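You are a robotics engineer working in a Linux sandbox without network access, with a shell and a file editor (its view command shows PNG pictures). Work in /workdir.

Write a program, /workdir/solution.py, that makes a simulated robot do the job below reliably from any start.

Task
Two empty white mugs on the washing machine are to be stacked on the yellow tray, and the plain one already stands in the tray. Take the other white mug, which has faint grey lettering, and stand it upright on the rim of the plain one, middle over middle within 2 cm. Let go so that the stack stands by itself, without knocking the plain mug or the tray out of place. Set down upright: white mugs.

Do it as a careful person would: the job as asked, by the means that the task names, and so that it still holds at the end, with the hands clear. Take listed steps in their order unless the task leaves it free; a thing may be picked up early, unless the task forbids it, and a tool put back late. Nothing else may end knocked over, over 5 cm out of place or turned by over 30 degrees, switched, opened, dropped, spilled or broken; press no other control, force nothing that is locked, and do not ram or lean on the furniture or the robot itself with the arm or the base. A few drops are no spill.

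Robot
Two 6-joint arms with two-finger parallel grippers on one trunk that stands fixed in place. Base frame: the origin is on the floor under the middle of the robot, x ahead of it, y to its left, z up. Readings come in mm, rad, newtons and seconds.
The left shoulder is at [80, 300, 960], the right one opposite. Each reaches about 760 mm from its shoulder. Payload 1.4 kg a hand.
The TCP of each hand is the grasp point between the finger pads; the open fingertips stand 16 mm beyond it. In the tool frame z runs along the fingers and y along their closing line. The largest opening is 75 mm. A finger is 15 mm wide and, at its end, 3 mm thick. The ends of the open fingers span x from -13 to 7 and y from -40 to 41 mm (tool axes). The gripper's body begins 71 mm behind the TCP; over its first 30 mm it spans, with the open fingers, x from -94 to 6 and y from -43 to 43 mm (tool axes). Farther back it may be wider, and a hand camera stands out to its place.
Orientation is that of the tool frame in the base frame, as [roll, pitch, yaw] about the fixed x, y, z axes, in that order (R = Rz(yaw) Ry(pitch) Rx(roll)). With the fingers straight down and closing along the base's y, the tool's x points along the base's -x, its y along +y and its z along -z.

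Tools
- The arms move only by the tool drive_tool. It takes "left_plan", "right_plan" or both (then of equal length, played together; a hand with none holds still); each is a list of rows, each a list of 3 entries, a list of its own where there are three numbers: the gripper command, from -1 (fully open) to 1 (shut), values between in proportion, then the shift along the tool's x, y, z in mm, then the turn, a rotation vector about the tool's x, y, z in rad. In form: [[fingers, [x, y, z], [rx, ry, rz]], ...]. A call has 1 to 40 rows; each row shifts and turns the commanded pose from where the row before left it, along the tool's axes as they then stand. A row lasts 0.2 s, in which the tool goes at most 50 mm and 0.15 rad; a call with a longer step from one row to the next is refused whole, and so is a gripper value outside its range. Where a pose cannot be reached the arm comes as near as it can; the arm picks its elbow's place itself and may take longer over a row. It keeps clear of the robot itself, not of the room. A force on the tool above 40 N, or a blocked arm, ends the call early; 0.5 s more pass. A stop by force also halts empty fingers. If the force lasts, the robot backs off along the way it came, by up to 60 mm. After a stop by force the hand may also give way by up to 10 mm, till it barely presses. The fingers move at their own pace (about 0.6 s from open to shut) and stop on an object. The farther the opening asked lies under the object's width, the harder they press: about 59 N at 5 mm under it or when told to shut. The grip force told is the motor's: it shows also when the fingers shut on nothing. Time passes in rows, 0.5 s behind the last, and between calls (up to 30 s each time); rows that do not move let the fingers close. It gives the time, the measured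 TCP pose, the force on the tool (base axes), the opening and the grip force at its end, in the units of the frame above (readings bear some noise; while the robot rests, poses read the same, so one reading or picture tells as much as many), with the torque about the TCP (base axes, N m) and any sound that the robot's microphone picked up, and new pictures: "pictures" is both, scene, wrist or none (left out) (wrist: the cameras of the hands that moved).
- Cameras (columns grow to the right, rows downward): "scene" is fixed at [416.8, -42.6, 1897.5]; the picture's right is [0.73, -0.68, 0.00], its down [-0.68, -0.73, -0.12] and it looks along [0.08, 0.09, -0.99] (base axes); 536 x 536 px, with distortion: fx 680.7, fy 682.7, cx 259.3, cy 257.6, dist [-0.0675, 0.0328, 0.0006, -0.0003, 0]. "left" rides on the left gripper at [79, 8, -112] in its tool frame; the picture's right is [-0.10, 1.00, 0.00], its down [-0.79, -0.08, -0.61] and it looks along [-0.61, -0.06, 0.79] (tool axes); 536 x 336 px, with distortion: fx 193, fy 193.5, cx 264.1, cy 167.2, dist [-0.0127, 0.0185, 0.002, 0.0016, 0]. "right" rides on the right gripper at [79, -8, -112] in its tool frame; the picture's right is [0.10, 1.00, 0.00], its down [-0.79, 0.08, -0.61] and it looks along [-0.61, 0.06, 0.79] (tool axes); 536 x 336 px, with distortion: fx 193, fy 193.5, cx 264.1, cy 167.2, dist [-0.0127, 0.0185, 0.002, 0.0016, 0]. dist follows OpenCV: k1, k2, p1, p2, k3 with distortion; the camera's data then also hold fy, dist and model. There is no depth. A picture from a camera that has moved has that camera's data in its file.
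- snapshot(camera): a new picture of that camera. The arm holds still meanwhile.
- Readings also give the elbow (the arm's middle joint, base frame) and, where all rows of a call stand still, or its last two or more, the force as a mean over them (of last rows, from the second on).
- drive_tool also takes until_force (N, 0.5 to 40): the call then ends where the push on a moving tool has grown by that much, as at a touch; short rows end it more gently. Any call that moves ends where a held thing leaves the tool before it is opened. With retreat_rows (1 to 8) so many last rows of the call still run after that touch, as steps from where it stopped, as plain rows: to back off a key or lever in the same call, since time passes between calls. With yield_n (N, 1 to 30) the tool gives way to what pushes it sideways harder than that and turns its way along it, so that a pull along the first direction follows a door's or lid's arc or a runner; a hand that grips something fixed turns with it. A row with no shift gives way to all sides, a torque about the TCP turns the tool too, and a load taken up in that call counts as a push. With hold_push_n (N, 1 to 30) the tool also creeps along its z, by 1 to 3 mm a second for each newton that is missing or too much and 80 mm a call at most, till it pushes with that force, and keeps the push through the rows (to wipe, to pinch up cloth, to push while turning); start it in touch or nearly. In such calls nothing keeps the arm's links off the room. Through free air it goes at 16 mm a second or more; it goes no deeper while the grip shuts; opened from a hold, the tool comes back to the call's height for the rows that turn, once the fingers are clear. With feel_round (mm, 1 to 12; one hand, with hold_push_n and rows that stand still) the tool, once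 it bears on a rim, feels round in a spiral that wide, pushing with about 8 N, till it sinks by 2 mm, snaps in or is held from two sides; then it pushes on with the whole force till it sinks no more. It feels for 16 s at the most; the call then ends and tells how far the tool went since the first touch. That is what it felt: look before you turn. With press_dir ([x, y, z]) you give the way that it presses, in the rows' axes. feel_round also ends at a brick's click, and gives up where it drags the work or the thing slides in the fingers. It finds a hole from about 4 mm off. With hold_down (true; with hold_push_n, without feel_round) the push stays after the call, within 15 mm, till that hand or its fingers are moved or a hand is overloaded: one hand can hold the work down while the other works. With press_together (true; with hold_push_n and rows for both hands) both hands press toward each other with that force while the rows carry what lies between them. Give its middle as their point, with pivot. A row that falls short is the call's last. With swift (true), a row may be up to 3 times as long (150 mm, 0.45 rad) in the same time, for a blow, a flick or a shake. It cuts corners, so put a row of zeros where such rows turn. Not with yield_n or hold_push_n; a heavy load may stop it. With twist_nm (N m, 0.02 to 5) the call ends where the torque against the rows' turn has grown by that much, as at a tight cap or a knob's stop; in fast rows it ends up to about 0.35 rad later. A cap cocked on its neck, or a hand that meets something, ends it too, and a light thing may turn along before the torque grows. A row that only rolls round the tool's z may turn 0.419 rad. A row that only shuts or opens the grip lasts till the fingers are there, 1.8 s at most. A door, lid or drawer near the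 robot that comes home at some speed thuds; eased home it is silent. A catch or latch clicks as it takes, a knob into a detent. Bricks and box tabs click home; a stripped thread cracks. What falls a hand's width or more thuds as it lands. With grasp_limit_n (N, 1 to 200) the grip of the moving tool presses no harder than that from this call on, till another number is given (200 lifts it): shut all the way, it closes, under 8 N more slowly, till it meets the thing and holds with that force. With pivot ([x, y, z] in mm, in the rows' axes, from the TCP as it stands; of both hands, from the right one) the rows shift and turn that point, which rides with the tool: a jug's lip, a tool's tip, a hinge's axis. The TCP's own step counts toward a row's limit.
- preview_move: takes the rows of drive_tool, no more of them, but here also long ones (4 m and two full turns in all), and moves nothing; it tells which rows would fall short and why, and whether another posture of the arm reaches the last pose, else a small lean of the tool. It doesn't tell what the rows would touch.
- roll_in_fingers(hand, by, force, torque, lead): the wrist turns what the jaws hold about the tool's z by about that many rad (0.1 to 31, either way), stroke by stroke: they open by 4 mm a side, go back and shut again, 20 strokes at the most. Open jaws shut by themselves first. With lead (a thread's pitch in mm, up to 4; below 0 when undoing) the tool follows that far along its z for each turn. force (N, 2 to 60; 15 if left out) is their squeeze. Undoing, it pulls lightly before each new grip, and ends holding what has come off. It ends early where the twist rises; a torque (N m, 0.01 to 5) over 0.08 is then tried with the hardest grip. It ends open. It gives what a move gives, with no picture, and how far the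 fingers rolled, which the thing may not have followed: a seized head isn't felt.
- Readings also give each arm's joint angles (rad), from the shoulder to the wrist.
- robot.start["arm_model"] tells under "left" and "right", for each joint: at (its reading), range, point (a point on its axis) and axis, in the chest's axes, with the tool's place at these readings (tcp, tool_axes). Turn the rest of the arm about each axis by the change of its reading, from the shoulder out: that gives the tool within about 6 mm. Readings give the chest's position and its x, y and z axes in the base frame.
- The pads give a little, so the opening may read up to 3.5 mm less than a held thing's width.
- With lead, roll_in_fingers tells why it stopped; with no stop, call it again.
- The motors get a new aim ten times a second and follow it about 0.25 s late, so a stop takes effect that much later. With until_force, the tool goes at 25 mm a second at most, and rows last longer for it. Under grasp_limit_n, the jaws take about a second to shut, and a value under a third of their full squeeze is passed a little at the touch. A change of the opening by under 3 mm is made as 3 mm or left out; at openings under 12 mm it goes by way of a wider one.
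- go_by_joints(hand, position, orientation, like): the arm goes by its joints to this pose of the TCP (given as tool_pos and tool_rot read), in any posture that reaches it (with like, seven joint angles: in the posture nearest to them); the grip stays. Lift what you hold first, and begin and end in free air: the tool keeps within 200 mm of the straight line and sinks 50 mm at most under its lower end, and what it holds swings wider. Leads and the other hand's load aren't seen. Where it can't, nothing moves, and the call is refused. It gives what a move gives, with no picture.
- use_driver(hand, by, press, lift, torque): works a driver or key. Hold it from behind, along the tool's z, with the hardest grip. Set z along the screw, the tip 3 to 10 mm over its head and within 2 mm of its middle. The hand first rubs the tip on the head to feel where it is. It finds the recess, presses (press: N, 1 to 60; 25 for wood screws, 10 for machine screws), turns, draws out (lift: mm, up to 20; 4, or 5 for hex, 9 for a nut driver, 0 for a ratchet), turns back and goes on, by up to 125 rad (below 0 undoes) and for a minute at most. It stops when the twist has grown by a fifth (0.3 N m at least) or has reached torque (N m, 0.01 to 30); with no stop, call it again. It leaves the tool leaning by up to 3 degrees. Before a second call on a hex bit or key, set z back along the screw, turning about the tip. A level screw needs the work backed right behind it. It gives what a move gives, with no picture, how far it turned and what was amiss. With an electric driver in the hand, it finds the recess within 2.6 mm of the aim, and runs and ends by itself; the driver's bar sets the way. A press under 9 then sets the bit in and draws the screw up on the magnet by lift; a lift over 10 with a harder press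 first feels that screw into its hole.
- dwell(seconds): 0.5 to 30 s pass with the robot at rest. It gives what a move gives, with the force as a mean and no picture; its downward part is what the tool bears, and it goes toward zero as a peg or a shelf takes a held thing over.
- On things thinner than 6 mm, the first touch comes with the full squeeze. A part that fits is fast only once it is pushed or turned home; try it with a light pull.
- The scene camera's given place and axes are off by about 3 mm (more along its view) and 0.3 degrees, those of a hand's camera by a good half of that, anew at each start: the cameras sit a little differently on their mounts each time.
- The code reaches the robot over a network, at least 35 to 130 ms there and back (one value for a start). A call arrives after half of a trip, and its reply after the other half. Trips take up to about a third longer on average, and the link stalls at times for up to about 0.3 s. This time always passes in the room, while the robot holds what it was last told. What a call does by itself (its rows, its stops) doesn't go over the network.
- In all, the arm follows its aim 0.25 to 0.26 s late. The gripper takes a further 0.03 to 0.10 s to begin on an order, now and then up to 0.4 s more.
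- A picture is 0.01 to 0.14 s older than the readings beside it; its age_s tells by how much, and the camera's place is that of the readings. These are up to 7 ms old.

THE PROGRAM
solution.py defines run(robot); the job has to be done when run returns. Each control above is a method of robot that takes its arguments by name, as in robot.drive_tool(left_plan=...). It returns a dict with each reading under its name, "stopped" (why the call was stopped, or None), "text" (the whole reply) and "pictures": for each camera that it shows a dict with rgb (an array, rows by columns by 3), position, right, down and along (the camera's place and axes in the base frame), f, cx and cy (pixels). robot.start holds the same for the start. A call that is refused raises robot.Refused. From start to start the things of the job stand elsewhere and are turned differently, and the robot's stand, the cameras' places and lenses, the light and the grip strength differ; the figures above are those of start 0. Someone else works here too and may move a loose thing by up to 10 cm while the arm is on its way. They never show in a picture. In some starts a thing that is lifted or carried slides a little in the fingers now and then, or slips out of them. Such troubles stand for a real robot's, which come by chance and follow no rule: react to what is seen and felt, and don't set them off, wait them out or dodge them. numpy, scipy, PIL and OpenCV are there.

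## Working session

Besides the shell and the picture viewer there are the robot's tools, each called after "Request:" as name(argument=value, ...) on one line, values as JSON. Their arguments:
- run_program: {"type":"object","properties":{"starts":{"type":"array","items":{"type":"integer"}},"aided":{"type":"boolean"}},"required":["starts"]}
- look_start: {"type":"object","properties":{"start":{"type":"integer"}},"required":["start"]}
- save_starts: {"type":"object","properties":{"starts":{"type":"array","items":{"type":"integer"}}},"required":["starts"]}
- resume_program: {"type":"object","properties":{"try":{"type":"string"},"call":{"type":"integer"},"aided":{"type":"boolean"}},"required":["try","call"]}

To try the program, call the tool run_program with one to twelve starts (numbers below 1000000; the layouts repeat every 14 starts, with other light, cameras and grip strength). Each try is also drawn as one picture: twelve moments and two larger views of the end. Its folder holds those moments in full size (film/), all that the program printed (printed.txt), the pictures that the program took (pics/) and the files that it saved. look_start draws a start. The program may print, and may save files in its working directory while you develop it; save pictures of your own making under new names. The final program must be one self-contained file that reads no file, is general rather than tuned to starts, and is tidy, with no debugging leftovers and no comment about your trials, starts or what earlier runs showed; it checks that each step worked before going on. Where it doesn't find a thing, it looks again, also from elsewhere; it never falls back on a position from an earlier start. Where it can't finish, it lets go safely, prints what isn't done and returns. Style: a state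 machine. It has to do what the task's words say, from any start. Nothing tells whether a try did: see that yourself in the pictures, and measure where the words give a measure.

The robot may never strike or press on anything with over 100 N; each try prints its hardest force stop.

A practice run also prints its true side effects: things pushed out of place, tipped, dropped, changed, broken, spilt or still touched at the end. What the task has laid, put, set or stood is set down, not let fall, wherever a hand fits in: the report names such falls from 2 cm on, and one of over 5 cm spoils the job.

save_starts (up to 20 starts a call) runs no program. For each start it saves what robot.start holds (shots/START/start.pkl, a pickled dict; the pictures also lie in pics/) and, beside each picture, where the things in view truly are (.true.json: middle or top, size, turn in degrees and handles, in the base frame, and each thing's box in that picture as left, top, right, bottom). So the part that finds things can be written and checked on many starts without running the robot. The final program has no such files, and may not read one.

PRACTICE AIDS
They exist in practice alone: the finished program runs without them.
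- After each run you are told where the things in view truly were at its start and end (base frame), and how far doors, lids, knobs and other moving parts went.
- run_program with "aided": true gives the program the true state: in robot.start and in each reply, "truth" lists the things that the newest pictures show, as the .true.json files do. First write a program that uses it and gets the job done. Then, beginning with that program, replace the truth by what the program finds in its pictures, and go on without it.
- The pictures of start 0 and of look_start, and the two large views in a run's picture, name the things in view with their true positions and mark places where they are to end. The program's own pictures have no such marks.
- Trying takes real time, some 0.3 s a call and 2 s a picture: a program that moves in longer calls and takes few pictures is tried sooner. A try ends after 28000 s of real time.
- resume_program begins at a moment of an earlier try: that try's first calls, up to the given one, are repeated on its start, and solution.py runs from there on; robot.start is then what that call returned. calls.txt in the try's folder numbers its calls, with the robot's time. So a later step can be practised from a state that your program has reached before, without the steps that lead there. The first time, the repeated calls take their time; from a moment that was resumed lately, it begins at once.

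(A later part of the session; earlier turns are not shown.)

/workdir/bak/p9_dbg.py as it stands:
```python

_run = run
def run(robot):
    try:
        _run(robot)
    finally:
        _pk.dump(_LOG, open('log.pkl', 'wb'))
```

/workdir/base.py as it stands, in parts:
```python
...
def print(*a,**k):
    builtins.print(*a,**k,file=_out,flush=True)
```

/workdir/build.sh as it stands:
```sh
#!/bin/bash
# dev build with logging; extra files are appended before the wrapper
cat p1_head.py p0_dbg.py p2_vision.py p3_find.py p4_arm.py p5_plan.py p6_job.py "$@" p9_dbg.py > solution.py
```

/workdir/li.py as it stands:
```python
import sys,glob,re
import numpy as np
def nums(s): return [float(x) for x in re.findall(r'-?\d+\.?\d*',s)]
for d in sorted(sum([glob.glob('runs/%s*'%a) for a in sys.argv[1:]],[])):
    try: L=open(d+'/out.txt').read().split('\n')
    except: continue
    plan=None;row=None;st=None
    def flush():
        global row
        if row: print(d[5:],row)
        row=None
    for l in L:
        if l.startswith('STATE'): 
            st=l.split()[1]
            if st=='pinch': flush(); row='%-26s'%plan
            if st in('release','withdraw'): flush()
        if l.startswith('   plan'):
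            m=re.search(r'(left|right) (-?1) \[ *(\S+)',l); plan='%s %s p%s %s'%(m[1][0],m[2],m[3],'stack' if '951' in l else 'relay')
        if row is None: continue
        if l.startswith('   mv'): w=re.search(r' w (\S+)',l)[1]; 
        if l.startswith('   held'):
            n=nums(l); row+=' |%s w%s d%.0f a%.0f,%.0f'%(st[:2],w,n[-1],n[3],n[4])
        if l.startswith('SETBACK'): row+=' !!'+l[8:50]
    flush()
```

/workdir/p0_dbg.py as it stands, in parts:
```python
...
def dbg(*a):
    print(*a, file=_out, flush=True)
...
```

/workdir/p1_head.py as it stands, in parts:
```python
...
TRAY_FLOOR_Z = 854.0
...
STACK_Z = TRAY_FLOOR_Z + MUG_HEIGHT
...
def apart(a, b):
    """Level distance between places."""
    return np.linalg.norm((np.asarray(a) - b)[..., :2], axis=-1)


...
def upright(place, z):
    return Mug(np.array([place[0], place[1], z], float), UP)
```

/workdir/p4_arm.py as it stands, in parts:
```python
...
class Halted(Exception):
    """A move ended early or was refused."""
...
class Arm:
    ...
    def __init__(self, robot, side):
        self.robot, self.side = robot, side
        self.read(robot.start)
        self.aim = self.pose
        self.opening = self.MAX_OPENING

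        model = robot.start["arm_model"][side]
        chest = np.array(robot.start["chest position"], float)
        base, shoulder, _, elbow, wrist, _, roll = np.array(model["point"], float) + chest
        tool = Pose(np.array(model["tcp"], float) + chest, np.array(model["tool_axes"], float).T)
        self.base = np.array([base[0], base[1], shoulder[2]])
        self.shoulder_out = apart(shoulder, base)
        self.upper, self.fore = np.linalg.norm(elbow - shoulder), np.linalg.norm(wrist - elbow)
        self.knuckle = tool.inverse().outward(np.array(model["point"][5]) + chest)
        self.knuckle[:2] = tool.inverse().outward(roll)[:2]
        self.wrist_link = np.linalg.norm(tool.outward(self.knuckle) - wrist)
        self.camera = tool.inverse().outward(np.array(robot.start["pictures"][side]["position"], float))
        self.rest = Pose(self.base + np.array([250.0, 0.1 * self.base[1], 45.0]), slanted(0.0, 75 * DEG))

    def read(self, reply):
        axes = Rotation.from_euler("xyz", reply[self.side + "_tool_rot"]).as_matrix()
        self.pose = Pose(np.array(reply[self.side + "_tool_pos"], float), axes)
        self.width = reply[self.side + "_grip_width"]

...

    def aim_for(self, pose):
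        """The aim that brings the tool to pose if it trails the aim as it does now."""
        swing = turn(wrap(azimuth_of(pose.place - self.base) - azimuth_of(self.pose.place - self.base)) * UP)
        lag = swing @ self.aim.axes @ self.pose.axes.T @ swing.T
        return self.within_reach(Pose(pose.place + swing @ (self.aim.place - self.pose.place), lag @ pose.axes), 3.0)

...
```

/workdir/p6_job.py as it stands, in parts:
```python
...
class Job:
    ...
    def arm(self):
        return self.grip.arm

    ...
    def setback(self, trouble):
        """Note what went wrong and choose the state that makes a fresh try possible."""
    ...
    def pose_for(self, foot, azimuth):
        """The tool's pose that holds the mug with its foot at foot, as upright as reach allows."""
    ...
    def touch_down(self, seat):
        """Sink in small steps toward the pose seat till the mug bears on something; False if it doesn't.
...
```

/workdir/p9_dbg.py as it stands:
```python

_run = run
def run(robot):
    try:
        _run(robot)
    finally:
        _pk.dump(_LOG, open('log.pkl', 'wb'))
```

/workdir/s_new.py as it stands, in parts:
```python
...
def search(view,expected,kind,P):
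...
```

```bash
cd /workdir && sed -n '50,140p' runs/011_start36/out.txt | grep -E "mv|STATE" | cut -c1-125; for d in runs/009* runs/010* runs/011*; do python3 - $d <<'E'
import sys,re
m=0
for l in open(sys.argv[1]+'/out.txt'):
    r=re.search(r'lag \[([^\]]*)\]',l)
    if r: m=max(m,float(r[1].split()[2]))
print(sys.argv[1][5:],m,end='; ')
E
done
```

```text
STATE carry
   mv l 36.2 [ 535.4 -114.2 1098.2] lag [ 6.3 -3.9 53.7] [-0.4 -8.7 -0.3] F [-0.5  0.5 -2.1] w 6.5 slack 17 stopped in row 6 
STATE put_back
   mv l 38.2 [ 542.1 -120.  1016.5] lag [-1.2 -0.6 -1.2] [-0.4 -0.3 -0.2] F [ 1.3  0.5 -0.7] w 6.5 slack 40  ['stops so far: 
STATE align
   mv l 40.3 [ 544.  -123.9  994.3] lag [-2.8 -1.2  1.1] [-0.2 -0.6 -0. ] F [ 2.1 -0.1  0.3] w 6.5 slack 46  ['stops so far: 
STATE lower
   mv l 42.3 [ 542.8 -123.1  985.6] lag [-3.7 -2.2  6.8] [-0.4 -1.4 -0.2] F [ 3.1  0.2 -0.6] w 6.5 slack 51  ['stops so far: 
   mv l 43.3 [ 543.5 -124.5  978. ] lag [-5.9 -2.7 11.4] [-0.3 -1.3 -0.3] F [ 6.3  0.2 -2.6] w 6.5 slack 55  ['stops so far: 
   mv l 44.2 [ 543.4 -124.9  978. ] lag [-8.4 -2.7  8.4] [-0.3 -0.8 -0.5] F [ 8.9 -0.7 -1.2] w 6.5 slack 58  ['stops so far: 
   mv l 45.2 [ 542.  -124.1  977.8] lag [-9.2 -2.5  5.6] [-0.2  0.1 -0.6] F [ 7.9  0.1 -1.4] w 6.5 slack 60  ['stops so far: 
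   mv l 46.2 [ 541.8 -124.   977.4] lag [-9.9 -2.2  3. ] [-0.2  1.  -0.7] F [ 1.9  0.3 -1.1] w 6.5 slack 58  ['stops so far: 
   mv l 47.2 [ 538.5 -121.   976.4] lag [-6.1 -1.9  1. ] [-0.2  0.2 -0.8] F [-6.7 -0.1 -4.6] w 6.5 slack 57  ['stops so far: 
STATE release
   mv l 48.8 [ 540.9 -123.7  980.6] lag [-9.7 -1.5 -3.2] [-0.2  1.4 -0.6] F [-2.1  0.8 -1.4] w 44.5 slack 57  ['stops so far:
STATE withdraw
   mv l 51.1 [ 503.   -91.2 1054. ] lag [-9.7 -2.  -7.5] [-0.1  2.3 -0.5] F [5.5 0.1 2.9] w 44.5 slack 69  ['stops so far: 1'
   mv l 54.7 [313.6 317.4 985.8] lag [-12.4  10.5  11.7] [2.6 2.6 0.1] F [ 2.1 -0.6  0.6] w 44.5 slack 163  ['stops so far: 1
STATE survey
STATE plan
STATE approach
   mv l 59.9 [ 515.4  -72.2 1030.8] lag [-10.    0.9   1.3] [ 0.5  2.  -0.2] F [5.3 0.2 0.1] w 44.5 slack 28  ['stops so far:
STATE straddle
   mv l 63.5 [ 529.  -105.6 1051.5] lag [ -6.8  -3.5 -22.8] [-0.2  3.8 -0.3] F [-4.6  0.3 -1.3] w 44.5 slack 34  ['stops so f
   mv l 65.2 [ 529.2 -114.6 1026.5] lag [ -9.6  -1.3 -21.9] [-0.2  4.1 -0.1] F [-5.3  1.  -0.9] w 44.5 slack 34  ['stops so f
   mv l 67.6 [ 537.9 -122.1  991.9] lag [-13.4  -0.4 -26.5] [-0.2  4.2 -0.1] F [-5.1  0.2 -0.1] w 44.5 slack 41  ['stops so f
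   mv l 68.8 [ 536.1 -120.1  973.5] lag [-14.5   0.1 -12.7] [-0.3  3.  -0.2] F [ 7.3 -1.3  2.1] w 44.5 slack 46  ['stops so f
   mv l 70.2 [ 535.2 -119.6  981.7] lag [-14.6   0.8  -7. ] [-0.2  2.4 -0.2] F [ 0.1 -0.3 -1.9] w 44.5 slack 46  ['stops so f
   mv l 71.4 [ 535.3 -119.5  987.6] lag [-14.7   1.4  -7.3] [ 0.1  2.4 -0.2] F [ 7.4 -1.   0.3] w 44.5 slack 46  ['stops so f
   mv l 73.2 [ 537.2 -119.   975.4] lag [-13.6   3.7  -7.8] [ 0.1  2.6 -0.2] F [7.4 0.4 1. ] w 44.5 slack 52  ['stops so far:
STATE pinch
   mv l 75.2 [ 537.8 -118.7  975.8] lag [-13.9   3.1  -8.2] [ 0.1  2.6 -0.3] F [-1.8  0.   0.3] w 5.5 slack 52  ['stops so fa
STATE lift
   mv l 78.7 [ 533.3 -111.9 1023.5] lag [-3.   0.9 20.1] [-0.3 -2.  -0.2] F [-1.6 -0.6 -4.9] w 5.5 slack 31  ['stops so far: 
STATE carry
   mv l 80.9 [ 523.9 -106.  1107.8] lag [-2.9 -2.1 26.3] [-0.2 -2.9  0.1] F [13.  -0.7  0.8] w 5.5 slack 20  ['stops so far: 
   mv l 83.9 [ 551.8   98.  1112.7] lag [-3.6  0.6 23.1] [ 0.8 -1.7 -0.4] F [ 5.   0.5 -1.5] w 5.5 slack 44  ['stops so far: 
STATE align
   mv l 86.1 [ 552.4  108.7 1100.1] lag [-0.5  3.7 21.3] [ 1.2 -2.5  0.2] F [ 8.3 -1.2  2.4] w 5.5 slack 57  ['stops so far: 
009_start0 35.6; 009_start1 41.2; 009_start3 31.6; 009_start4 26.9; 009_start5 45.7; 010_start10 32.8; 010_start11 42.0; 010_start12 29.4; 010_start13 33.6; 010_start2 25.8; 010_start6 36.2; 010_start7 33.2; 010_start8 39.1; 010_start9 44.8; 011_start14 42.6; 011_start22 40.8; 011_start25 41.1; 011_start36 53.7; 011_start5 24.6; 011_start8 32.2; 
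```

```bash
cd /workdir && python3 - <<'E'
def sub(f,a,b):
    s=open(f).read(); assert s.count(a)==1,(f,a,s.count(a)); open(f,'w').write(s.replace(a,b))
sub('p4_arm.py','''                self.aim = self.pose
                raise Halted(reply["stopped"] or "out of reach")
''','''                self.aim = self.pose
                if "blocked" in (reply["stopped"] or "") and self.hangs_under(here):
                    return
                raise Halted(reply["stopped"] or "out of reach")
''')
sub('p4_arm.py','''    def aim_for(self''','''    def hangs_under(self, aim):
        """Whether the tool merely sags below aim, which the robot takes for a blocked arm."""
        return apart(aim.place, self.pose.place) < 25 and 40 < aim.place[2] - self.pose.place[2] < 75

    def aim_for(self''')
E
cat > x1.py <<'E'

_Job = Job
class Job(_Job):
    def __init__(self, robot):
        super().__init__(robot)
        x = [t for t in robot.start['truth'] if t['name'].startswith('wrapped')][0]['centre'][0]
        self.test = {591: 'plain', 399: 'around', 480: 'offset', 380: 'giveup', 542: 'offset', 465: 'plain'}[int(round(x))]
        self.fired = False
        dbg('TEST', self.test)
    def fire(self, name):
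        if self.test == name and not self.fired:
            self.fired = True
            return True
    def lift(self):
        if self.stacking and self.fire('plain'):
            self.plain = upright(self.plain.foot + [-35, 50, 0], TRAY_FLOOR_Z); self.goal = upright(self.plain.foot, STACK_Z)
        return super().lift()
    def survey(self):
        s = super().survey()
        if self.fire('around'):
            self.plain = self.lettered = None
            return self.look_around
        return s
    def lower(self):
        if self.stacking and self.fire('offset'):
            self.touch_down(self.pose_for(self.goal.foot + [0, -17, 0], self.grip.place))
            return self.release
        if self.stacking and self.fire('giveup'):
            self.setbacks += ['x'] * 11
            return self.setback('forced')
        return super().lower()
E
./build.sh x1.py
```

```text
(no output)
```

Request:
run_program(starts=[17,18,19,21,23,24], aided=true)

```text
start 17: the program ran to its end; ended at 186 s after 101 calls; force stops 0; side effects: mug blank tipped; mug blank was dropped, not set down; picture: runs/012_start17/film.png
truly, at the start (base frame, mm): wrapped mug blank middle [591.0, -67.0, 898.0], turned 90.0 degrees; plain mug middle [567.0, 130.0, 902.0], turned 90.0 degrees; washing machine soap drawer middle [467.0, 236.0, 770.0], slid to 0.0 (shut 0.0, open 200.0); washing machine start button middle [384.0, -205.0, 760.0], slid to -0.0 (shut 0.0, open 2.0); tumble dryer start button middle [364.0, 435.0, 760.0], slid to -0.0 (shut 0.0, open 2.0); finished work tray middle [550.0, 130.0, 865.0], turned -180.0 degrees; washing machine power button middle [384.0, -100.0, 760.0], slid to -0.0 (shut 0.0, open 2.0); washing machine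 program dial middle [376.0, 55.0, 776.0], turned to -0.0 degrees (shut 0.0, open 315.0); tumble dryer power button middle [364.0, 540.0, 760.0], slid to -0.0 (shut 0.0, open 2.0); lint roller middle [520.0, 600.0, 876.0], turned 100.0 degrees; fabric softener middle [760.0, 170.0, 981.0], turned -100.0 degrees; laundry detergent middle [740.0, -70.0, 991.0], turned -90.0 degrees; lid middle [760.0, 170.0, 1098.0], turned -100.0 degrees
truly, at the end (base frame, mm): wrapped mug blank middle [625.0, -33.0, 881.0], turned 110.0 degrees; plain mug middle [568.0, 143.0, 902.0], turned 88.0 degrees; washing machine start button middle [384.0, -205.0, 760.0], slid to -0.0 (shut 0.0, open 2.0); washing machine soap drawer middle [467.0, 236.0, 770.0], slid to 0.0 (shut 0.0, open 200.0); finished work tray middle [554.0, 159.0, 865.0], turned 170.0 degrees; washing machine power button middle [384.0, -100.0, 760.0], slid to -0.0 (shut 0.0, open 2.0); washing machine program dial middle [376.0, 55.0, 776.0], turned to -0.0 degrees (shut 0.0, open 315.0); lint roller middle [520.0, 600.0, 876.0], turned 100.0 degrees
truly, parts that move: washing machine soap drawer slides from 0 (shut) to 200 (open) mm: 0 at the start, 0 to 0 on the way, 0 at the end; washing machine start button slides from 0 (shut) to 2 (open) mm: -0 at the start, -0 to -0 on the way, -0 at the end; tumble dryer start button slides from 0 (shut) to 2 (open) mm: -0 at the start, -0 to -0 on the way, -0 at the end; washing machine power button slides from 0 (shut) to 2 (open) mm: -0 at the start, -0 to -0 on the way, -0 at the end; washing machine program dial turns from 0 (shut) to 315 (open) degrees: -0 at the start, -0 to -0 on the way, -0 at the end; tumble dryer power button slides from 0 (shut) to 2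 (open) mm: -0 at the start, -0 to -0 on the way, -0 at the end; tumble dryer program dial turns from 0 (shut) to 315 (open) degrees: -0 at the start, -0 to -0 on the way, -0 at the end
Setback: the mug was lost from its place as the fingers came down
Setback: the arm halted (stopped in row 8 (left hand): the held thing left the tool; the commanded pose is now the measured one)
Setback: the arm halted (stopped in row 6 (left hand): the held thing left the tool; the commanded pose is now the measured one)
Setback: the hand's camera did not find the mug where it had been seen
Setback: the two mugs were not both found standing
Setback: the hand's camera did not find the mug where it had been seen
Setback: the two mugs were not both found standing
Setback: the two mugs were not both found standing
Setback: the hand's camera did not find the mug where it had been seen
Not done: the lettered mug does not stand on the middle of the plain one. Last setback: the hand's camera did not find the mug where it had been seen.

start 18: the program ran to its end; ended at 92 s after 63 calls; force stops 0; side effects: none; picture: runs/012_start18/film.png
truly, at the start (base frame, mm): wrapped mug blank middle [399.0, -141.0, 898.0], turned 90.0 degrees; plain mug middle [517.0, 130.0, 902.0], turned 90.0 degrees; washing machine soap drawer middle [417.0, 236.0, 770.0], slid to 0.0 (shut 0.0, open 200.0); washing machine start button middle [334.0, -205.0, 760.0], slid to -0.0 (shut 0.0, open 2.0); finished work tray middle [500.0, 130.0, 865.0], turned -180.0 degrees; tumble dryer start button middle [314.0, 435.0, 760.0], slid to -0.0 (shut 0.0, open 2.0); washing machine power button middle [334.0, -100.0, 760.0], slid to -0.0 (shut 0.0, open 2.0); washing machine program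 dial middle [326.0, 55.0, 776.0], turned to -0.0 degrees (shut 0.0, open 315.0); lint roller middle [470.0, 600.0, 876.0], turned 100.0 degrees; fabric softener middle [710.0, 170.0, 981.0], turned -100.0 degrees; laundry detergent middle [690.0, -70.0, 991.0], turned -90.0 degrees; lid middle [710.0, 170.0, 1098.0], turned -100.0 degrees; lid middle [690.0, -70.0, 1116.0], turned -90.0 degrees
truly, at the end (base frame, mm): wrapped mug blank middle [517.0, 136.0, 999.0], turned 110.0 degrees; plain mug middle [517.0, 130.0, 902.0], turned 90.0 degrees; tumble dryer start button middle [314.0, 435.0, 760.0], slid to -0.0 (shut 0.0, open 2.0); washing machine soap drawer middle [417.0, 236.0, 770.0], slid to 0.0 (shut 0.0, open 200.0); washing machine start button middle [334.0, -205.0, 760.0], slid to -0.0 (shut 0.0, open 2.0); finished work tray middle [500.0, 130.0, 865.0], turned -180.0 degrees; washing machine power button middle [334.0, -100.0, 760.0], slid to -0.0 (shut 0.0, open 2.0); washing machine program dial middle [326.0, 55.0, 776.0], turned to -0.0 degrees (shut 0.0, open 315.0); fabric softener middle [710.0, 170.0, 981.0], turned -100.0 degrees; lid middle [710.0, 170.0, 1098.0], turned -100.0 degrees
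truly, parts that move: washing machine soap drawer slides from 0 (shut) to 200 (open) mm: 0 at the start, 0 to 0 on the way, 0 at the end; washing machine start button slides from 0 (shut) to 2 (open) mm: -0 at the start, -0 to -0 on the way, -0 at the end; tumble dryer start button slides from 0 (shut) to 2 (open) mm: -0 at the start, -0 to -0 on the way, -0 at the end; washing machine power button slides from 0 (shut) to 2 (open) mm: -0 at the start, -0 to -0 on the way, -0 at the end; washing machine program dial turns from 0 (shut) to 315 (open) degrees: -0 at the start, -0 to -0 on the way, -0 at the end; tumble dryer program dial turns from 0 (shut) to 315 (open) degrees: -0 at the start, -0 to -0 on the way, -0 at the end
Setback: the two mugs were not both found standing
Setback: the mug was lost from its place as the fingers came down
Done: the mug stands on the plain one, 1 mm from its middle.

start 19: the program ran to its end; ended at 243 s after 193 calls; force stops 0; side effects: none; picture: runs/012_start19/film.png
truly, at the start (base frame, mm): wrapped mug blank middle [480.0, -152.0, 898.0], turned 90.0 degrees; plain mug middle [517.0, 130.0, 902.0], turned 90.0 degrees; washing machine soap drawer middle [417.0, 236.0, 770.0], slid to 0.0 (shut 0.0, open 200.0); washing machine start button middle [334.0, -205.0, 760.0], slid to -0.0 (shut 0.0, open 2.0); finished work tray middle [500.0, 130.0, 865.0], turned -180.0 degrees; washing machine power button middle [334.0, -100.0, 760.0], slid to -0.0 (shut 0.0, open 2.0); washing machine program dial middle [326.0, 55.0, 776.0], turned to -0.0 degrees (shut 0.0, open 315.0); lint roller middle [470.0, 600.0, 876.0], turned 100.0 degrees; fabric softener middle [710.0, 170.0, 981.0], turned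 -100.0 degrees; laundry detergent middle [690.0, -70.0, 991.0], turned -90.0 degrees; lid middle [710.0, 170.0, 1098.0], turned -100.0 degrees; lid middle [690.0, -70.0, 1116.0], turned -90.0 degrees
truly, at the end (base frame, mm): wrapped mug blank middle [512.0, 143.0, 999.0], turned 147.0 degrees; plain mug middle [517.0, 130.0, 902.0], turned 90.0 degrees; washing machine start button middle [334.0, -205.0, 760.0], slid to -0.0 (shut 0.0, open 2.0); washing machine soap drawer middle [417.0, 236.0, 770.0], slid to 0.0 (shut 0.0, open 200.0); finished work tray middle [500.0, 130.0, 865.0], turned -180.0 degrees; washing machine power button middle [334.0, -100.0, 760.0], slid to -0.0 (shut 0.0, open 2.0); washing machine program dial middle [326.0, 55.0, 776.0], turned to -0.0 degrees (shut 0.0, open 315.0); fabric softener middle [710.0, 170.0, 981.0], turned -100.0 degrees; lid middle [710.0, 170.0, 1098.0], turned -100.0 degrees
truly, parts that move: washing machine soap drawer slides from 0 (shut) to 200 (open) mm: 0 at the start, 0 to 0 on the way, 0 at the end; washing machine start button slides from 0 (shut) to 2 (open) mm: -0 at the start, -0 to -0 on the way, -0 at the end; washing machine power button slides from 0 (shut) to 2 (open) mm: -0 at the start, -0 to -0 on the way, -0 at the end; washing machine program dial turns from 0 (shut) to 315 (open) degrees: -0 at the start, -0 to -0 on the way, -0 at the end; tumble dryer start button slides from 0 (shut) to 2 (open) mm: -0 at the start, -0 to -0 on the way, -0 at the end
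Setback: the mug was lost from its place as the fingers came down
Setback: the mug slid too far in the fingers as it was lifted
Setback: the mug slid too far in the fingers as it was raised
Setback: the mug slid too far in the fingers as it was lifted
Setback: the arm halted (out of reach)
Setback: the arm halted (out of reach)
Setback: the mug stands 16 mm off the plain one's middle, tilted by 0 degrees
Done: the mug stands on the plain one, 3 mm from its middle.

start 21: the program ran to its end; ended at 49 s after 35 calls; force stops 0; side effects: none; picture: runs/012_start21/film.png
truly, at the start (base frame, mm): wrapped mug blank middle [380.0, -169.0, 898.0], turned 90.0 degrees; plain mug middle [517.0, 80.0, 902.0], turned 90.0 degrees; washing machine start button middle [334.0, -255.0, 760.0], slid to -0.0 (shut 0.0, open 2.0); washing machine soap drawer middle [417.0, 186.0, 770.0], slid to 0.0 (shut 0.0, open 200.0); tumble dryer start button middle [314.0, 385.0, 760.0], slid to -0.0 (shut 0.0, open 2.0); washing machine power button middle [334.0, -150.0, 760.0], slid to -0.0 (shut 0.0, open 2.0); tumble dryer power button middle [314.0, 490.0, 760.0], slid to -0.0 (shut 0.0, open 2.0); finished work tray middle [500.0, 80.0, 865.0], turned -180.0 degrees; lint roller middle [470.0, 550.0, 876.0], turned 100.0 degrees; washing machine program dial middle [326.0, 5.0, 776.0], turned to -0.0 degrees (shut 0.0, open 315.0); laundry detergent middle [690.0, -120.0, 991.0], turned -90.0 degrees; fabric softener middle [710.0, 120.0, 981.0], turned -100.0 degrees; lid middle [690.0, -120.0, 1116.0], turned -90.0 degrees; lid middle [710.0, 120.0, 1098.0], turned -100.0 degrees
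truly, at the end (base frame, mm): wrapped mug blank middle [514.0, 86.0, 999.0], turned 118.0 degrees; plain mug middle [517.0, 80.0, 902.0], turned 90.0 degrees; tumble dryer start button middle [314.0, 385.0, 760.0], slid to -0.0 (shut 0.0, open 2.0); washing machine start button middle [334.0, -255.0, 760.0], slid to -0.0 (shut 0.0, open 2.0); tumble dryer power button middle [314.0, 490.0, 760.0], slid to -0.0 (shut 0.0, open 2.0); washing machine soap drawer middle [417.0, 186.0, 770.0], slid to 0.0 (shut 0.0, open 200.0); washing machine power button middle [334.0, -150.0, 760.0], slid to -0.0 (shut 0.0, open 2.0); lint roller middle [470.0, 550.0, 876.0], turned 100.0 degrees; finished work tray middle [500.0, 80.0, 865.0], turned -180.0 degrees; washing machine program dial middle [326.0, 5.0, 776.0], turned to -0.0 degrees (shut 0.0, open 315.0); laundry detergent middle [690.0, -120.0, 991.0], turned -90.0 degrees
truly, parts that move: washing machine start button slides from 0 (shut) to 2 (open) mm: -0 at the start, -0 to -0 on the way, -0 at the end; washing machine soap drawer slides from 0 (shut) to 200 (open) mm: 0 at the start, 0 to 0 on the way, 0 at the end; tumble dryer start button slides from 0 (shut) to 2 (open) mm: -0 at the start, -0 to -0 on the way, -0 at the end; washing machine power button slides from 0 (shut) to 2 (open) mm: -0 at the start, -0 to -0 on the way, -0 at the end; tumble dryer power button slides from 0 (shut) to 2 (open) mm: -0 at the start, -0 to -0 on the way, -0 at the end; washing machine program dial turns from 0 (shut) to 315 (open) degrees: -0 at the start, -0 to -0 on the way, -0 at the end
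Setback: forced
Not done: the lettered mug does not stand on the middle of the plain one. Last setback: forced.

start 23: the program ran to its end; ended at 91 s after 78 calls; force stops 0; side effects: none; picture: runs/012_start23/film.png
truly, at the start (base frame, mm): wrapped mug blank middle [542.0, -67.0, 898.0], turned 90.0 degrees; plain mug middle [517.0, 130.0, 902.0], turned 90.0 degrees; washing machine soap drawer middle [417.0, 236.0, 770.0], slid to 0.0 (shut 0.0, open 200.0); washing machine start button middle [334.0, -205.0, 760.0], slid to -0.0 (shut 0.0, open 2.0); tumble dryer start button middle [314.0, 435.0, 760.0], slid to -0.0 (shut 0.0, open 2.0); finished work tray middle [500.0, 130.0, 865.0], turned -180.0 degrees; washing machine power button middle [334.0, -100.0, 760.0], slid to -0.0 (shut 0.0, open 2.0); washing machine program dial middle [326.0, 55.0, 776.0], turned to -0.0 degrees (shut 0.0, open 315.0); lint roller middle [470.0, 600.0, 876.0], turned 100.0 degrees; fabric softener middle [710.0, 170.0, 981.0], turned -100.0 degrees; laundry detergent middle [690.0, -70.0, 991.0], turned -90.0 degrees; lid middle [710.0, 170.0, 1098.0], turned -100.0 degrees; lid middle [690.0, -70.0, 1116.0], turned -90.0 degrees
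truly, at the end (base frame, mm): wrapped mug blank middle [518.0, 127.0, 999.0], turned 78.0 degrees; plain mug middle [517.0, 130.0, 902.0], turned 90.0 degrees; washing machine start button middle [334.0, -205.0, 760.0], slid to -0.0 (shut 0.0, open 2.0); washing machine soap drawer middle [417.0, 236.0, 770.0], slid to 0.0 (shut 0.0, open 200.0); finished work tray middle [500.0, 130.0, 865.0], turned -180.0 degrees; washing machine power button middle [334.0, -100.0, 760.0], slid to -0.0 (shut 0.0, open 2.0); washing machine program dial middle [326.0, 55.0, 776.0], turned to -0.0 degrees (shut 0.0, open 315.0); lint roller middle [470.0, 600.0, 876.0], turned 100.0 degrees; fabric softener middle [710.0, 170.0, 981.0], turned -100.0 degrees; lid middle [710.0, 170.0, 1098.0], turned -100.0 degrees
truly, parts that move: washing machine soap drawer slides from 0 (shut) to 200 (open) mm: 0 at the start, 0 to 0 on the way, 0 at the end; washing machine start button slides from 0 (shut) to 2 (open) mm: -0 at the start, -0 to -0 on the way, -0 at the end; tumble dryer start button slides from 0 (shut) to 2 (open) mm: -0 at the start, -0 to -0 on the way, -0 at the end; washing machine power button slides from 0 (shut) to 2 (open) mm: -0 at the start, -0 to -0 on the way, -0 at the end; washing machine program dial turns from 0 (shut) to 315 (open) degrees: -0 at the start, -0 to -0 on the way, -0 at the end
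Setback: the mug stands 18 mm off the plain one's middle, tilted by 0 degrees
Done: the mug stands on the plain one, 2 mm from its middle.

start 24: the program crashed; ended at 0 s after 0 calls; force stops 0; side effects: none; picture: runs/012_start24/film.png
truly, at the start (base frame, mm): wrapped mug blank middle [471.0, -188.0, 898.0], turned 94.0 degrees; plain mug middle [567.0, 80.0, 902.0], turned 90.0 degrees; washing machine start button middle [384.0, -255.0, 760.0], slid to -0.0 (shut 0.0, open 2.0); tumble dryer start button middle [364.0, 385.0, 760.0], slid to -0.0 (shut 0.0, open 2.0); washing machine soap drawer middle [467.0, 186.0, 770.0], slid to 0.0 (shut 0.0, open 200.0); washing machine power button middle [384.0, -150.0, 760.0], slid to -0.0 (shut 0.0, open 2.0); tumble dryer power button middle [364.0, 490.0, 760.0], slid to -0.0 (shut 0.0, open 2.0); finished work tray middle [550.0, 80.0, 865.0], turned -180.0 degrees; lint roller middle [520.0, 550.0, 876.0], turned 100.0 degrees; washing machine program dial middle [376.0, 5.0, 776.0], turned to -0.0 degrees (shut 0.0, open 315.0); laundry detergent middle [740.0, -120.0, 991.0], turned -90.0 degrees; fabric softener middle [760.0, 120.0, 981.0], turned -100.0 degrees; lid middle [740.0, -120.0, 1116.0], turned -90.0 degrees
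truly, at the end (base frame, mm): wrapped mug blank middle [471.0, -188.0, 898.0], turned 94.0 degrees; plain mug middle [567.0, 80.0, 902.0], turned 90.0 degrees; washing machine start button middle [384.0, -255.0, 760.0], slid to -0.0 (shut 0.0, open 2.0); tumble dryer start button middle [364.0, 385.0, 760.0], slid to -0.0 (shut 0.0, open 2.0); washing machine soap drawer middle [467.0, 186.0, 770.0], slid to 0.0 (shut 0.0, open 200.0); washing machine power button middle [384.0, -150.0, 760.0], slid to -0.0 (shut 0.0, open 2.0); tumble dryer power button middle [364.0, 490.0, 760.0], slid to -0.0 (shut 0.0, open 2.0); finished work tray middle [550.0, 80.0, 865.0], turned -180.0 degrees; lint roller middle [520.0, 550.0, 876.0], turned 100.0 degrees; washing machine program dial middle [376.0, 5.0, 776.0], turned to -0.0 degrees (shut 0.0, open 315.0); laundry detergent middle [740.0, -120.0, 991.0], turned -90.0 degrees; fabric softener middle [760.0, 120.0, 981.0], turned -100.0 degrees; lid middle [740.0, -120.0, 1116.0], turned -90.0 degrees
truly, parts that move: washing machine start button slides from 0 (shut) to 2 (open) mm: -0 at the start, -0 to -0 on the way, -0 at the end; tumble dryer start button slides from 0 (shut) to 2 (open) mm: -0 at the start, -0 to -0 on the way, -0 at the end; washing machine soap drawer slides from 0 (shut) to 200 (open) mm: 0 at the start, 0 to 0 on the way, 0 at the end; washing machine power button slides from 0 (shut) to 2 (open) mm: -0 at the start, -0 to -0 on the way, -0 at the end; tumble dryer power button slides from 0 (shut) to 2 (open) mm: -0 at the start, -0 to -0 on the way, -0 at the end; washing machine program dial turns from 0 (shut) to 315 (open) degrees: -0 at the start, -0 to -0 on the way, -0 at the end
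Traceback (most recent call last):
  File "solution.py", line 1185, in run
    _run(robot)
    ~~~~^^^^^^^
  File "solution.py", line 1149, in run
    Job(robot).run()
    ~~~^^^^^^^
  File "solution.py", line 1156, in __init__
    self.test = {591: 'plain', 399: 'around', 480: 'offset', 380: 'giveup', 542: 'offset', 465: 'plain'}[int(round(x))]
                ~~~~~~~~~~~~~~~~~~~~~~~~~~~~~~~~~~~~~~~~~~~~~~~~~~~~~~~~~~~~~~~~~~~~~~~~~~~~~~~~~~~~~~~~^^^^^^^^^^^^^^^
KeyError: 471
```

```bash
cd /workdir && python3 li.py 012 | cut -c1-220; grep -vE "straddle miss" runs/012_start17/out.txt | cut -c1-150 | awk '/STATE pinch/{p=1} p' | awk '/STATE (approach|straddle)/{q=1} /STATE pinch/{q=0} !q' | head -48
```

```text
012_start17 l 1 p46. stack             |pi w7.0 d16 a-1,2 !!the arm halted (stopped in row 8 (left han
012_start17 l 1 p46. stack             |pi w6.8 d14 a-0,2 |li w6.8 d13 a-1,3 !!the arm halted (stopped in row 6 (left han
012_start18 l 1 p46. stack             |pi w6.4 d12 a-1,1 |li w6.4 d12 a-1,1 |ca w6.4 d12 a-1,1 |al w6.4 d12 a-1,1 |al w6.4 d12 a-2,1 |lo w6.4 d12 a-2,1
012_start19 l 1 p50. stack             |pi w6.8 d17 a-0,0 |li w1.5 d-7 a1,0 !!the mug slid too far in the fingers as it  |al w1.5 d-7 a1,-0
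012_start19 l -1 p46. stack            |pi w7.0 d16 a-0,-0 |li w7.0 d17 a-2,0 !!the mug slid too far in the fingers as it  |al w6.0 d14 a-4,0 |al w6.0 d14 a-5,0
012_start19 l -1 p46. stack            |pi w7.5 d17 a-1,-0 !!the mug slid too far in the fingers as it 
012_start19 l -1 p46. stack            |pi w6.5 d14 a-0,-0 |li w6.5 d15 a-2,-0 |ca w6.2 d14 a-0,0 |al w4.2 d13 a-7,-0 |al w4.2 d13 a-7,-0
012_start19 l -1 p46. stack            |pi w6.0 d14 a-1,-0 |li w6.0 d14 a-0,0 |al w6.0 d14 a-1,0 |al w6.0 d14 a-1,-0 |fi w6.0 d14 a-2,-0 |al w6.0 d14 a-1,0 |al w6.0 d14 a-1,0 |lo w6.0 d14 a-1,0
012_start21 l 1 p50. stack             |pi w6.2 d16 a-1,2 |li w6.2 d17 a-1,2 |ca w5.8 d16 a-4,2 |al w5.8 d16 a-5,3 |al w5.8 d16 a-5,3 !!forced
012_start23 l 1 p50. stack             |pi w6.7 d17 a-2,-0 |li w6.7 d18 a-3,0 |ca w6.7 d16 a-2,1 |al w6.7 d16 a-1,0 |al w6.7 d16 a-2,0
012_start23 l 1 p50. stack             |pi w6.4 d16 a-2,0 |li w6.4 d16 a-2,0 |al w6.4 d16 a-1,-0 |al w6.4 d16 a-2,0 |lo w6.4 d16 a-2,0
STATE pinch
   mv l 40.8 [501.4 -51.1 944. ] lag [ 0.7 -2.   0. ] [-0.1 -0.2 -0.3] F [ 0.4 -0.5  0.9] w 7.0 slack 80  
   pic 8 left  wrapp [480 -70 851] yaw 0 tilt 1 plain [550 130 854] yaw 0 tilt 0
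   fit hand1 [479.5 -85.3 863.9] d [ 0.3 -4.2  2. ] lean [-2.   3.7] match 0.56 seen 1.00
   held [ -2.5 -37.5  16.9] [-0.7  1.9] depth 15.7
STATE lift
   mv l 43.7 [ 503.3  -48.4 1002.9] lag [ 3.8 -5.3 17.1] [-0.6 -2.5 -0.5] F [-5.5  0.4 -2.7] w 0.0 slack 58 stopped in row 8 (left hand): the held thi
SETBACK the arm halted (stopped in row 8 (left hand): the held thing left the tool; the commanded pose is now the measured one)
STATE withdraw
   mv l 45.5 [ 464.6  -19.1 1015.4] lag [-1.4 -0.7  7.5] [ 0.  -1.1  0.1] F [4.5 1.  0.4] w 0.0 slack 90  
   mv l 48.4 [ 313.1  327.5 1011.3] lag [-4.3  2.   1.3] [ 0.1  0.2 -0.1] F [ 1.1 -0.3  1.5] w 43.8 slack 156  
STATE survey
   pic 9 scene  wrapp [488 -51 850] yaw 0 tilt 0 plain [550 130 854] yaw 0 tilt 0
   survey [551.1 134.  850. ] [488.9 -47.7 850. ]
STATE plan
   plan handle -3 [550.4 133.3 951. ] left 1 [ 46.  -34.8  -4.3]
STATE pinch
   mv l 69.0 [509.4 -32.9 945.5] lag [-0.9 -0.5 -3.7] [0.  0.7 0.1] F [-3.7  0.3  0.3] w 6.8 slack 83  
   pic 14 left  wrapp [489 -53 852] yaw 3 tilt 2 plain [550 130 854] yaw 0 tilt 0
   fit hand1 [488.8 -69.3 863.9] d [-0.8 -4.4  1.8] lean [-1.7  3.9] match 0.56 seen 1.00
   held [ -1.5 -37.8  15.2] [-0.4  2.3] depth 13.7
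STATE lift
   mv l 71.5 [504.6 -28.8 982.8] lag [ 8.4 -0.9 35. ] [-0.2 -5.3 -0.1] F [ 1.3  0.3 -4.4] w 6.8 slack 61  
   pic 15 left  wrapp [483 -49 886] yaw 3 tilt 3 plain [550 130 854] yaw 0 tilt 0
   fit hand1 [483.1 -66.1 900.7] d [ 1.2 -2.9 -0.2] lean [-0.2  2.9] match 0.53 seen 1.00
   held [  0.8 -38.9  14.9] [-0.6  2.6] depth 13.1
STATE carry
   mv l 74.1 [ 507.8  -33.5 1124.6] lag [-0.6 -2.3 -8.3] [0.6 1.  0.2] F [2.2 1.2 2.3] w 0.0 slack 15 stopped in row 6 (left hand): the held thing lef
SETBACK the arm halted (stopped in row 6 (left hand): the held thing left the tool; the commanded pose is now the measured one)
STATE withdraw
   mv l 77.5 [ 312.7  330.8 1004.3] lag [-2.8 -0.6  0.8] [-0.2 -0.1 -0.1] F [ 1.2 -0.3  1. ] w 43.6 slack 158  
STATE survey
   pic 16 scene  wrapp [609 -39 833] yaw 20 tilt 90 plain [551 144 854] yaw -2 tilt 0
   survey [551.8 147.1 850. ] None
STATE look_around
   mv l 81.7 [ 333.8  287.7 1075. ] lag [ 0.3 -0.4  0.9] [-0.4  0.1 -0. ] F [-2.7 -2.4 -2.1] w 43.6 slack 129  
   pic 17 left  wrapp [609 -39 833] yaw 20 tilt 90 plain [551 144 854] yaw -2 tilt 0
   mv l 84.8 [ 312.   330.4 1007.7] lag [-1.8 -0.7 -1.7] [-0.1  0.8  0.4] F [-1.7  2.   0.5] w 43.6 slack 157  
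   around [547.6 162.  867.9] [ 420.9 -237.8  857.9]
STATE plan
   plan handle 168 [547.6 162.  951. ] left 1 [ 36.  -52.6  -1.2]
```

View /workdir/runs/012_start17/film.png

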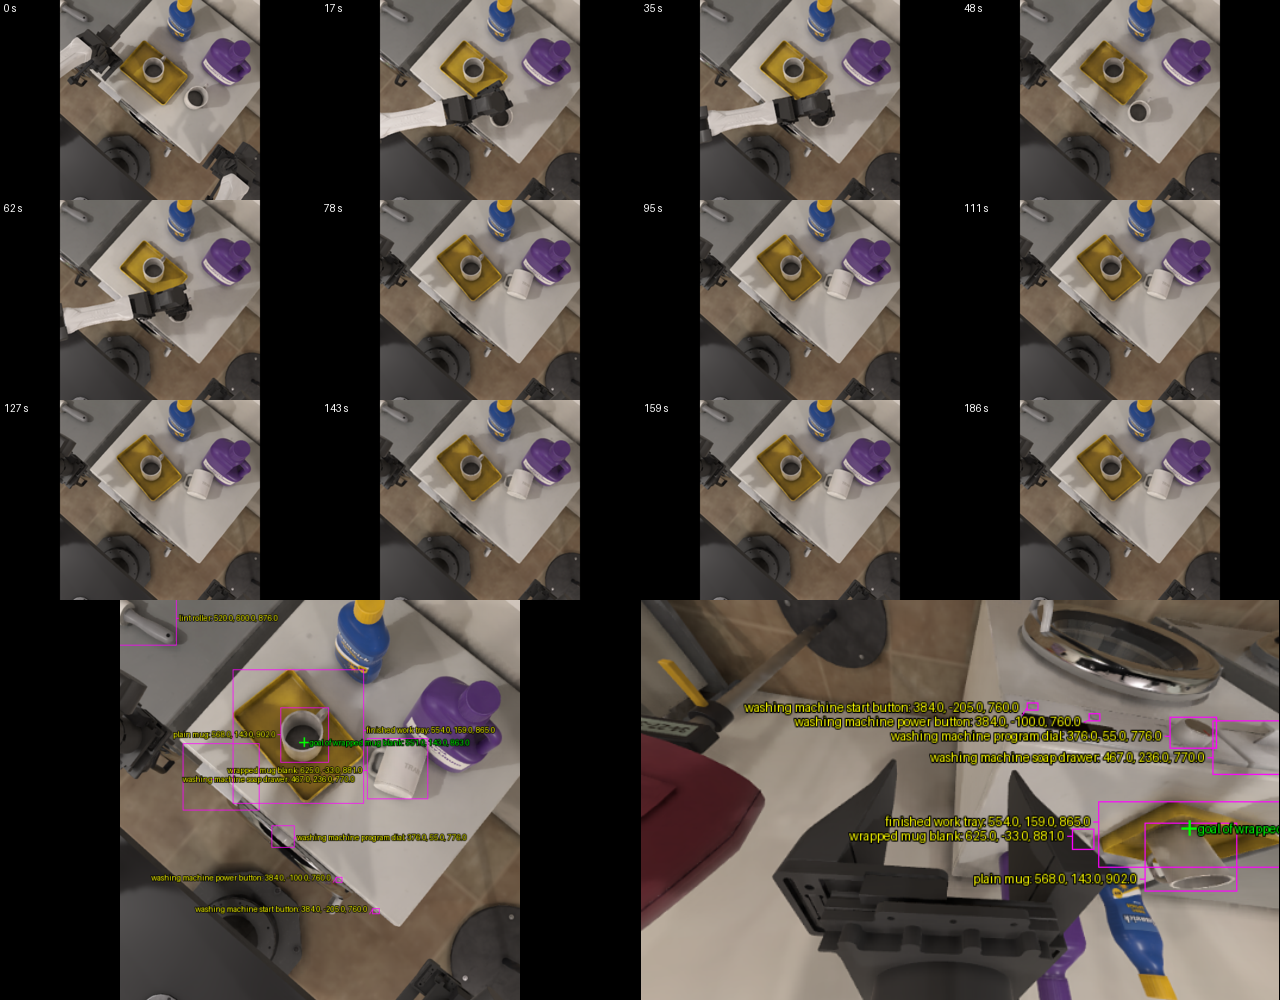

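```bash
cd /workdir && ls runs/012_start19 runs/010_start8; grep -vE "straddle miss|lost" runs/012_start19/out.txt | cut -c1-135 | awk '/STATE pinch/{p=1} p' | awk '/STATE (approach|straddle|lower|withdraw)/{q=1} /STATE (pinch|release|put_back)|SETBACK/{q=0} !q' | sed 's/plain \[500 130 854\] yaw 0 tilt 0//' | head -110
```

```text
runs/010_start8:
calls.txt
film
film.png
log.pkl
out.txt
pics
printed.txt
solution.py

runs/012_start19:
calls.txt
film
film.png
log.pkl
out.txt
pics
printed.txt
solution.py
STATE pinch
   mv l 34.7 [421.3 -79.  925.2] lag [-0.   0.7 -5.2] [0.3 0.7 0.3] F [-1.4 -0.3  1.4] w 6.8 slack 75  
   pic 8 left  wrapp [397 -117 851] yaw 8 tilt 1 
   fit hand1 [ 401.7 -109.1  845.3] d [ 2.4 -1.4  0.4] lean [ 1.9 -1.7] match 0.53 seen 1.00
   held [  0.1 -36.5  17.7] [-0.1  0.4] depth 17.4
STATE lift
   mv l 37.3 [420.  -73.3 970.4] lag [ 8.  -2.3 25.6] [-0.2 -4.3 -0.1] F [ 0.9 -0.4 -4. ] w 1.5 slack 53  
   pic 9 left  wrapp [404 -113 869] yaw 26 tilt 2 
   fit hand5 [ 404.7 -103.3  865.3] d [  4.6  -1.2 -24.9] lean [ 3.5 -3.5] match 0.51 seen 0.97
   held [  8.6 -36.5  -6.9] [1.3 0.2] depth -6.8
SETBACK the mug slid too far in the fingers as it was lifted
STATE put_back
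   mv l 40.0 [410.8 -74.8 989.4] lag [ 7.6 -2.5 26.3] [-0.3 -4.6  0.2] F [ 5.4  0.2 -2.6] w 1.5 slack 54  
STATE align
   pic 10 left  wrapp [396 -116 889] yaw 26 tilt 1 
   fit hand1 [ 398.4 -105.8  884. ] d [ 0.4  0.2 -0.3] lean [ 1.7 -3.1] match 0.50 seen 0.97
   held [  8.7 -36.8  -7.2] [ 1.3 -0.2] depth -6.9
   pic 11 scene  wrapp [396 -116 889] yaw 26 tilt 1 
STATE release
   mv l 58.4 [414.7 -79.4 962.1] lag [ 3.3 -0.3  2.6] [-0.1 -1.  -0.1] F [-2.3  0.4 -1.3] w 44.0 slack 74  
STATE pinch
   mv l 79.8 [ 390.5 -143.7  927.7] lag [-0.2  0.3 -5.8] [-0.3  0.5 -0.1] F [ 1.  -0.8  1.8] w 7.0 slack 57  
   pic 17 left  wrapp [396 -117 850] yaw 27 tilt 0 
   fit hand1 [ 400.9 -108.2  847.3] d [ 0.5 -2.6  2.3] lean [ 1.5 -1.8] match 0.53 seen 0.92
   held [-3.  35.1 15.9] [-0.2 -0.1] depth 15.8
STATE lift
   mv l 82.3 [ 387.8 -141.6  968.8] lag [ 6.1  1.3 29.1] [ 0.  -4.3  0.1] F [-0.3 -0.  -4.5] w 7.0 slack 37  
   pic 18 left  wrapp [393 -115 890] yaw 27 tilt 1 
   fit hand1 [ 399.5 -106.4  889.2] d [ 2.3 -0.9  0.6] lean [ 1.3 -1.6] match 0.50 seen 0.94
   held [-2.7 35.6 16.6] [-1.5  0.1] depth 16.7
STATE carry
   mv l 84.5 [ 380.5 -141.2 1065.1] lag [ 1.5  2.3 31.6] [ 1.5 -4.6  0.6] F [ 0.1  0.9 -5.5] w 6.0 slack 15  
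   pic 19 left  wrapp [392 -117 987] yaw 24 tilt 10 
   fit hand5 [ 406.  -112.8  982.8] d [ 6.2 -1.  -1.8] lean [-6.5  3.5] match 0.41 seen 0.96
SETBACK the mug slid too far in the fingers as it was raised
STATE put_back
   mv l 87.8 [ 383.9 -135.7  988.4] lag [ 9.9  2.9 10.3] [ 0.5 -2.7  0.2] F [-3.5 -0.3 -2.3] w 6.0 slack 39  
STATE align
   pic 20 left  wrapp [393 -110 910] yaw 25 tilt 5 
   fit hand5 [ 405.  -104.2  905.9] d [ 7.8 -2.6 -2.6] lean [-2.6  0.8] match 0.48 seen 1.00
   held [ 0.7 36.9 14. ] [-4.3  0.3] depth 14.1
   pic 21 scene  wrapp [393 -110 910] yaw 25 tilt 5 
   fit above [ 398.8 -121.   908.7] d [-4.6  0.5  0. ] lean [-4.4  2.8] match 0.84 seen 0.52
   off goal [ 0.1  3.2 58.7] bias [ -6.1 -16.8   2.7]
   mv l 91.1 [ 390.8 -145.3  949.7] lag [ 7.4  3.7 12. ] [ 0.5 -2.4  0.2] F [-3.1  0.7 -3. ] w 6.0 slack 28  
   pic 22 left  wrapp [397 -119 870] yaw 24 tilt 0 
   fit hand1 [ 405.8 -110.3  867.5] d [-0.3  0.   0.1] lean [ 1.3 -1.7] match 0.51 seen 1.00
   held [-0.2 36.7 14. ] [-4.7  0.3] depth 14.2
   pic 23 scene  wrapp [397 -119 870] yaw 24 tilt 0 
   fit above [ 400.5 -127.4  870.2] d [ 0.9 -0.2 -0. ] lean [-0.2  0.4] match 0.78 seen 0.53
   off goal [ 1.8 -3.1 20.2] bias [ -5.2 -17.1   2.7]
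STATE release
   mv l 102.2 [ 388.5 -142.2  929.7] lag [6.3 4.3 8. ] [ 0.9 -1.7  0.2] F [ 0.3 -1.1  0. ] w 44.0 slack 39  
STATE pinch
   mv l 124.8 [ 391.  -141.7  926.8] lag [-0.6 -0.3 -5.2] [-0.2  0.4 -0.3] F [ 0.3 -0.8  3.1] w 7.5 slack 58  
   pic 29 left  wrapp [397 -114 851] yaw 26 tilt 0 
   fit hand1 [ 400.8 -105.9  847.6] d [-0.3 -1.6  2.7] lean [ 1.1 -1.8] match 0.53 seen 0.92
   held [-4.3 34.8 16.9] [-0.8 -0.1] depth 16.9
STATE lift
   mv l 127.3 [ 387.6 -142.7  971.3] lag [ 3.7  3.1 26.3] [ 0.7 -3.2  0.3] F [ 0.8  0.4 -4.3] w 4.0 slack 38  
   pic 30 left  wrapp [394 -124 860] yaw 28 tilt 9 
   fit hand5 [374.1 -96.7 895.1] d [-23.   11.6   3.7] lean [3.9 1.5] match 0.28 seen 0.71
SETBACK the mug slid too far in the fingers as it was lifted
STATE put_back
   mv l 129.7 [ 389.5 -138.3  977.1] lag [ 7.5  3.7 15.9] [ 1.1 -3.3  0.4] F [ 0.5 -1.5 -1.2] w 1.2 slack 37  
STATE align
   pic 31 left  wrapp [398 -113 870] yaw 28 tilt 3 
   fit hand5 [ 399.7 -104.3  892.5] d [ 1.7 -1.1 -5. ] lean [ 8.3 -0.4] match 0.39 seen 0.90
   pic 32 scene  wrapp [398 -113 870] yaw 28 tilt 3 
STATE release
   mv l 141.3 [ 392.8 -141.4  957.6] lag [2.3 2.3 8.4] [ 0.6 -1.4  0.3] F [-1.8  0.8 -1.7] w 44.0 slack 45  
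STATE pinch
   mv l 163.0 [ 394.4 -144.4  929.1] lag [ 0.2  0.3 -6.4] [-0.   0.3 -0.1] F [-6.8  0.4 -0.1] w 6.5 slack 53  
   pic 38 left  wrapp [400 -117 851] yaw 28 tilt 0 
   fit hand1 [ 404.9 -109.   847.3] d [-1.  -1.7  0.4] lean [ 1.7 -2. ] match 0.52 seen 0.92
   held [-2.3 35.  14.4] [-0.1 -0. ] depth 14.4
STATE lift
   mv l 165.6 [ 391.3 -141.3  968.2] lag [ 7.6  0.9 30.5] [ 0.4 -4.4  0.3] F [ 0.2 -0.  -5.4] w 6.5 slack 34  
   pic 39 left  wrapp [397 -114 888] yaw 28 tilt 1 
   fit hand1 [ 403.4 -106.   886.7] d [ 2.5 -0.4  0.2] lean [ 1.1 -1.8] match 0.54 seen 0.93
   held [-2.2 35.4 14.7] [-1.6 -0.2] depth 14.7
STATE carry
   mv l 167.9 [ 383.  -141.8 1073.6] lag [ 1.2  3.  27.1] [ 1.6 -4.3  0.6] F [-2.5  1.  -7.3] w 6.2 slack 16  
   pic 40 left  wrapp [392 -117 994] yaw 28 tilt 7 
   fit hand5 [ 404.3 -112.7  990.3] d [-0.1  0.9 -1. ] lean [-4.1  2.8] match 0.45 seen 0.92
   held [-0.4 36.5 13.8] [-0.2  0. ] depth 13.9
   mv l 172.1 [ 509.4  103.8 1074.6] lag [ 4.9  0.1 16.8] [ 0.9 -3.2 -0.1] F [-2.3 -0.5 -5. ] w 4.2 slack 33  
STATE align
   pic 41 left  wrapp [507 137 998] yaw 58 tilt 8 
   fit hand5 [516.4 144.  992.4] d [10.7  1.3 -0.2] lean [-6.6 -2.8] match 0.57 seen 1.00
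   held [-1.9 36.2 12.9] [-7.4 -0.5] depth 12.7
   pic 42 scene  wrapp [507 137 998] yaw 58 tilt 8 
   fit above [517.2 129.2 995.2] d [3.2 2.2 0. ] lean [-7.7 -0.9] match 0.75 seen 0.43
   off goal [13.2  8.  44.2] bias [  0.8 -14.9   2.8]
   fit below [504.2 121.5 854. ] d [0.2 0.3 0. ] lean [-0.  0.] match 0.50 seen 0.07
   mv l 175.3 [ 506.3   95.5 1057.8] lag [ 5.   2.2 12.2] [ 0.5 -2.6  0.5] F [-5.2  1.1 -6.4] w 4.2 slack 18  
   pic 43 left  wrapp [501 127 979] yaw 57 tilt 1 
   fit hand1 [503.8 134.7 974.9] d [-0.1  0.1  0.1] lean [ 0.7 -2. ] match 0.54 seen 1.00
   held [-1.4 36.2 13.1] [-7.1 -0.5] depth 12.8
   pic 44 scene  wrapp [501 127 979] yaw 57 tilt 1 
   fit above [503.8 119.3 977.7] d [-0.8 -0.5  0. ] lean [-0.3 -0.6] match 0.70 seen 0.32
   off goal [-0.5 -2.2 26.7] bias [ -0.  -15.4   2.8]
   fit below [504.2 121.8 854. ] d [-0.   0.3 -0. ] lean [-0.  0.] match 0.43 seen 0.04
STATE release
   mv l 186.0 [ 505.9   82.4 1030.7] lag [ 6.4  4.  15.3] [ 1.3 -3.2  0.4] F [0.2 0.5 0.3] w 44.2 slack 27  ["left hand out of reach, a
SETBACK the arm halted (out of reach)
SETBACK the arm halted (out of reach)
STATE pinch
   mv l 209.0 [ 509.6   82.3 1028.3] lag [  5.2   0.2 -10.9] [-0.7  0.8 -0.2] F [-2.7  0.6  0.7] w 6.0 slack 49  
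   pic 50 left  wrapp [502 113 951] yaw 55 tilt 0 
```

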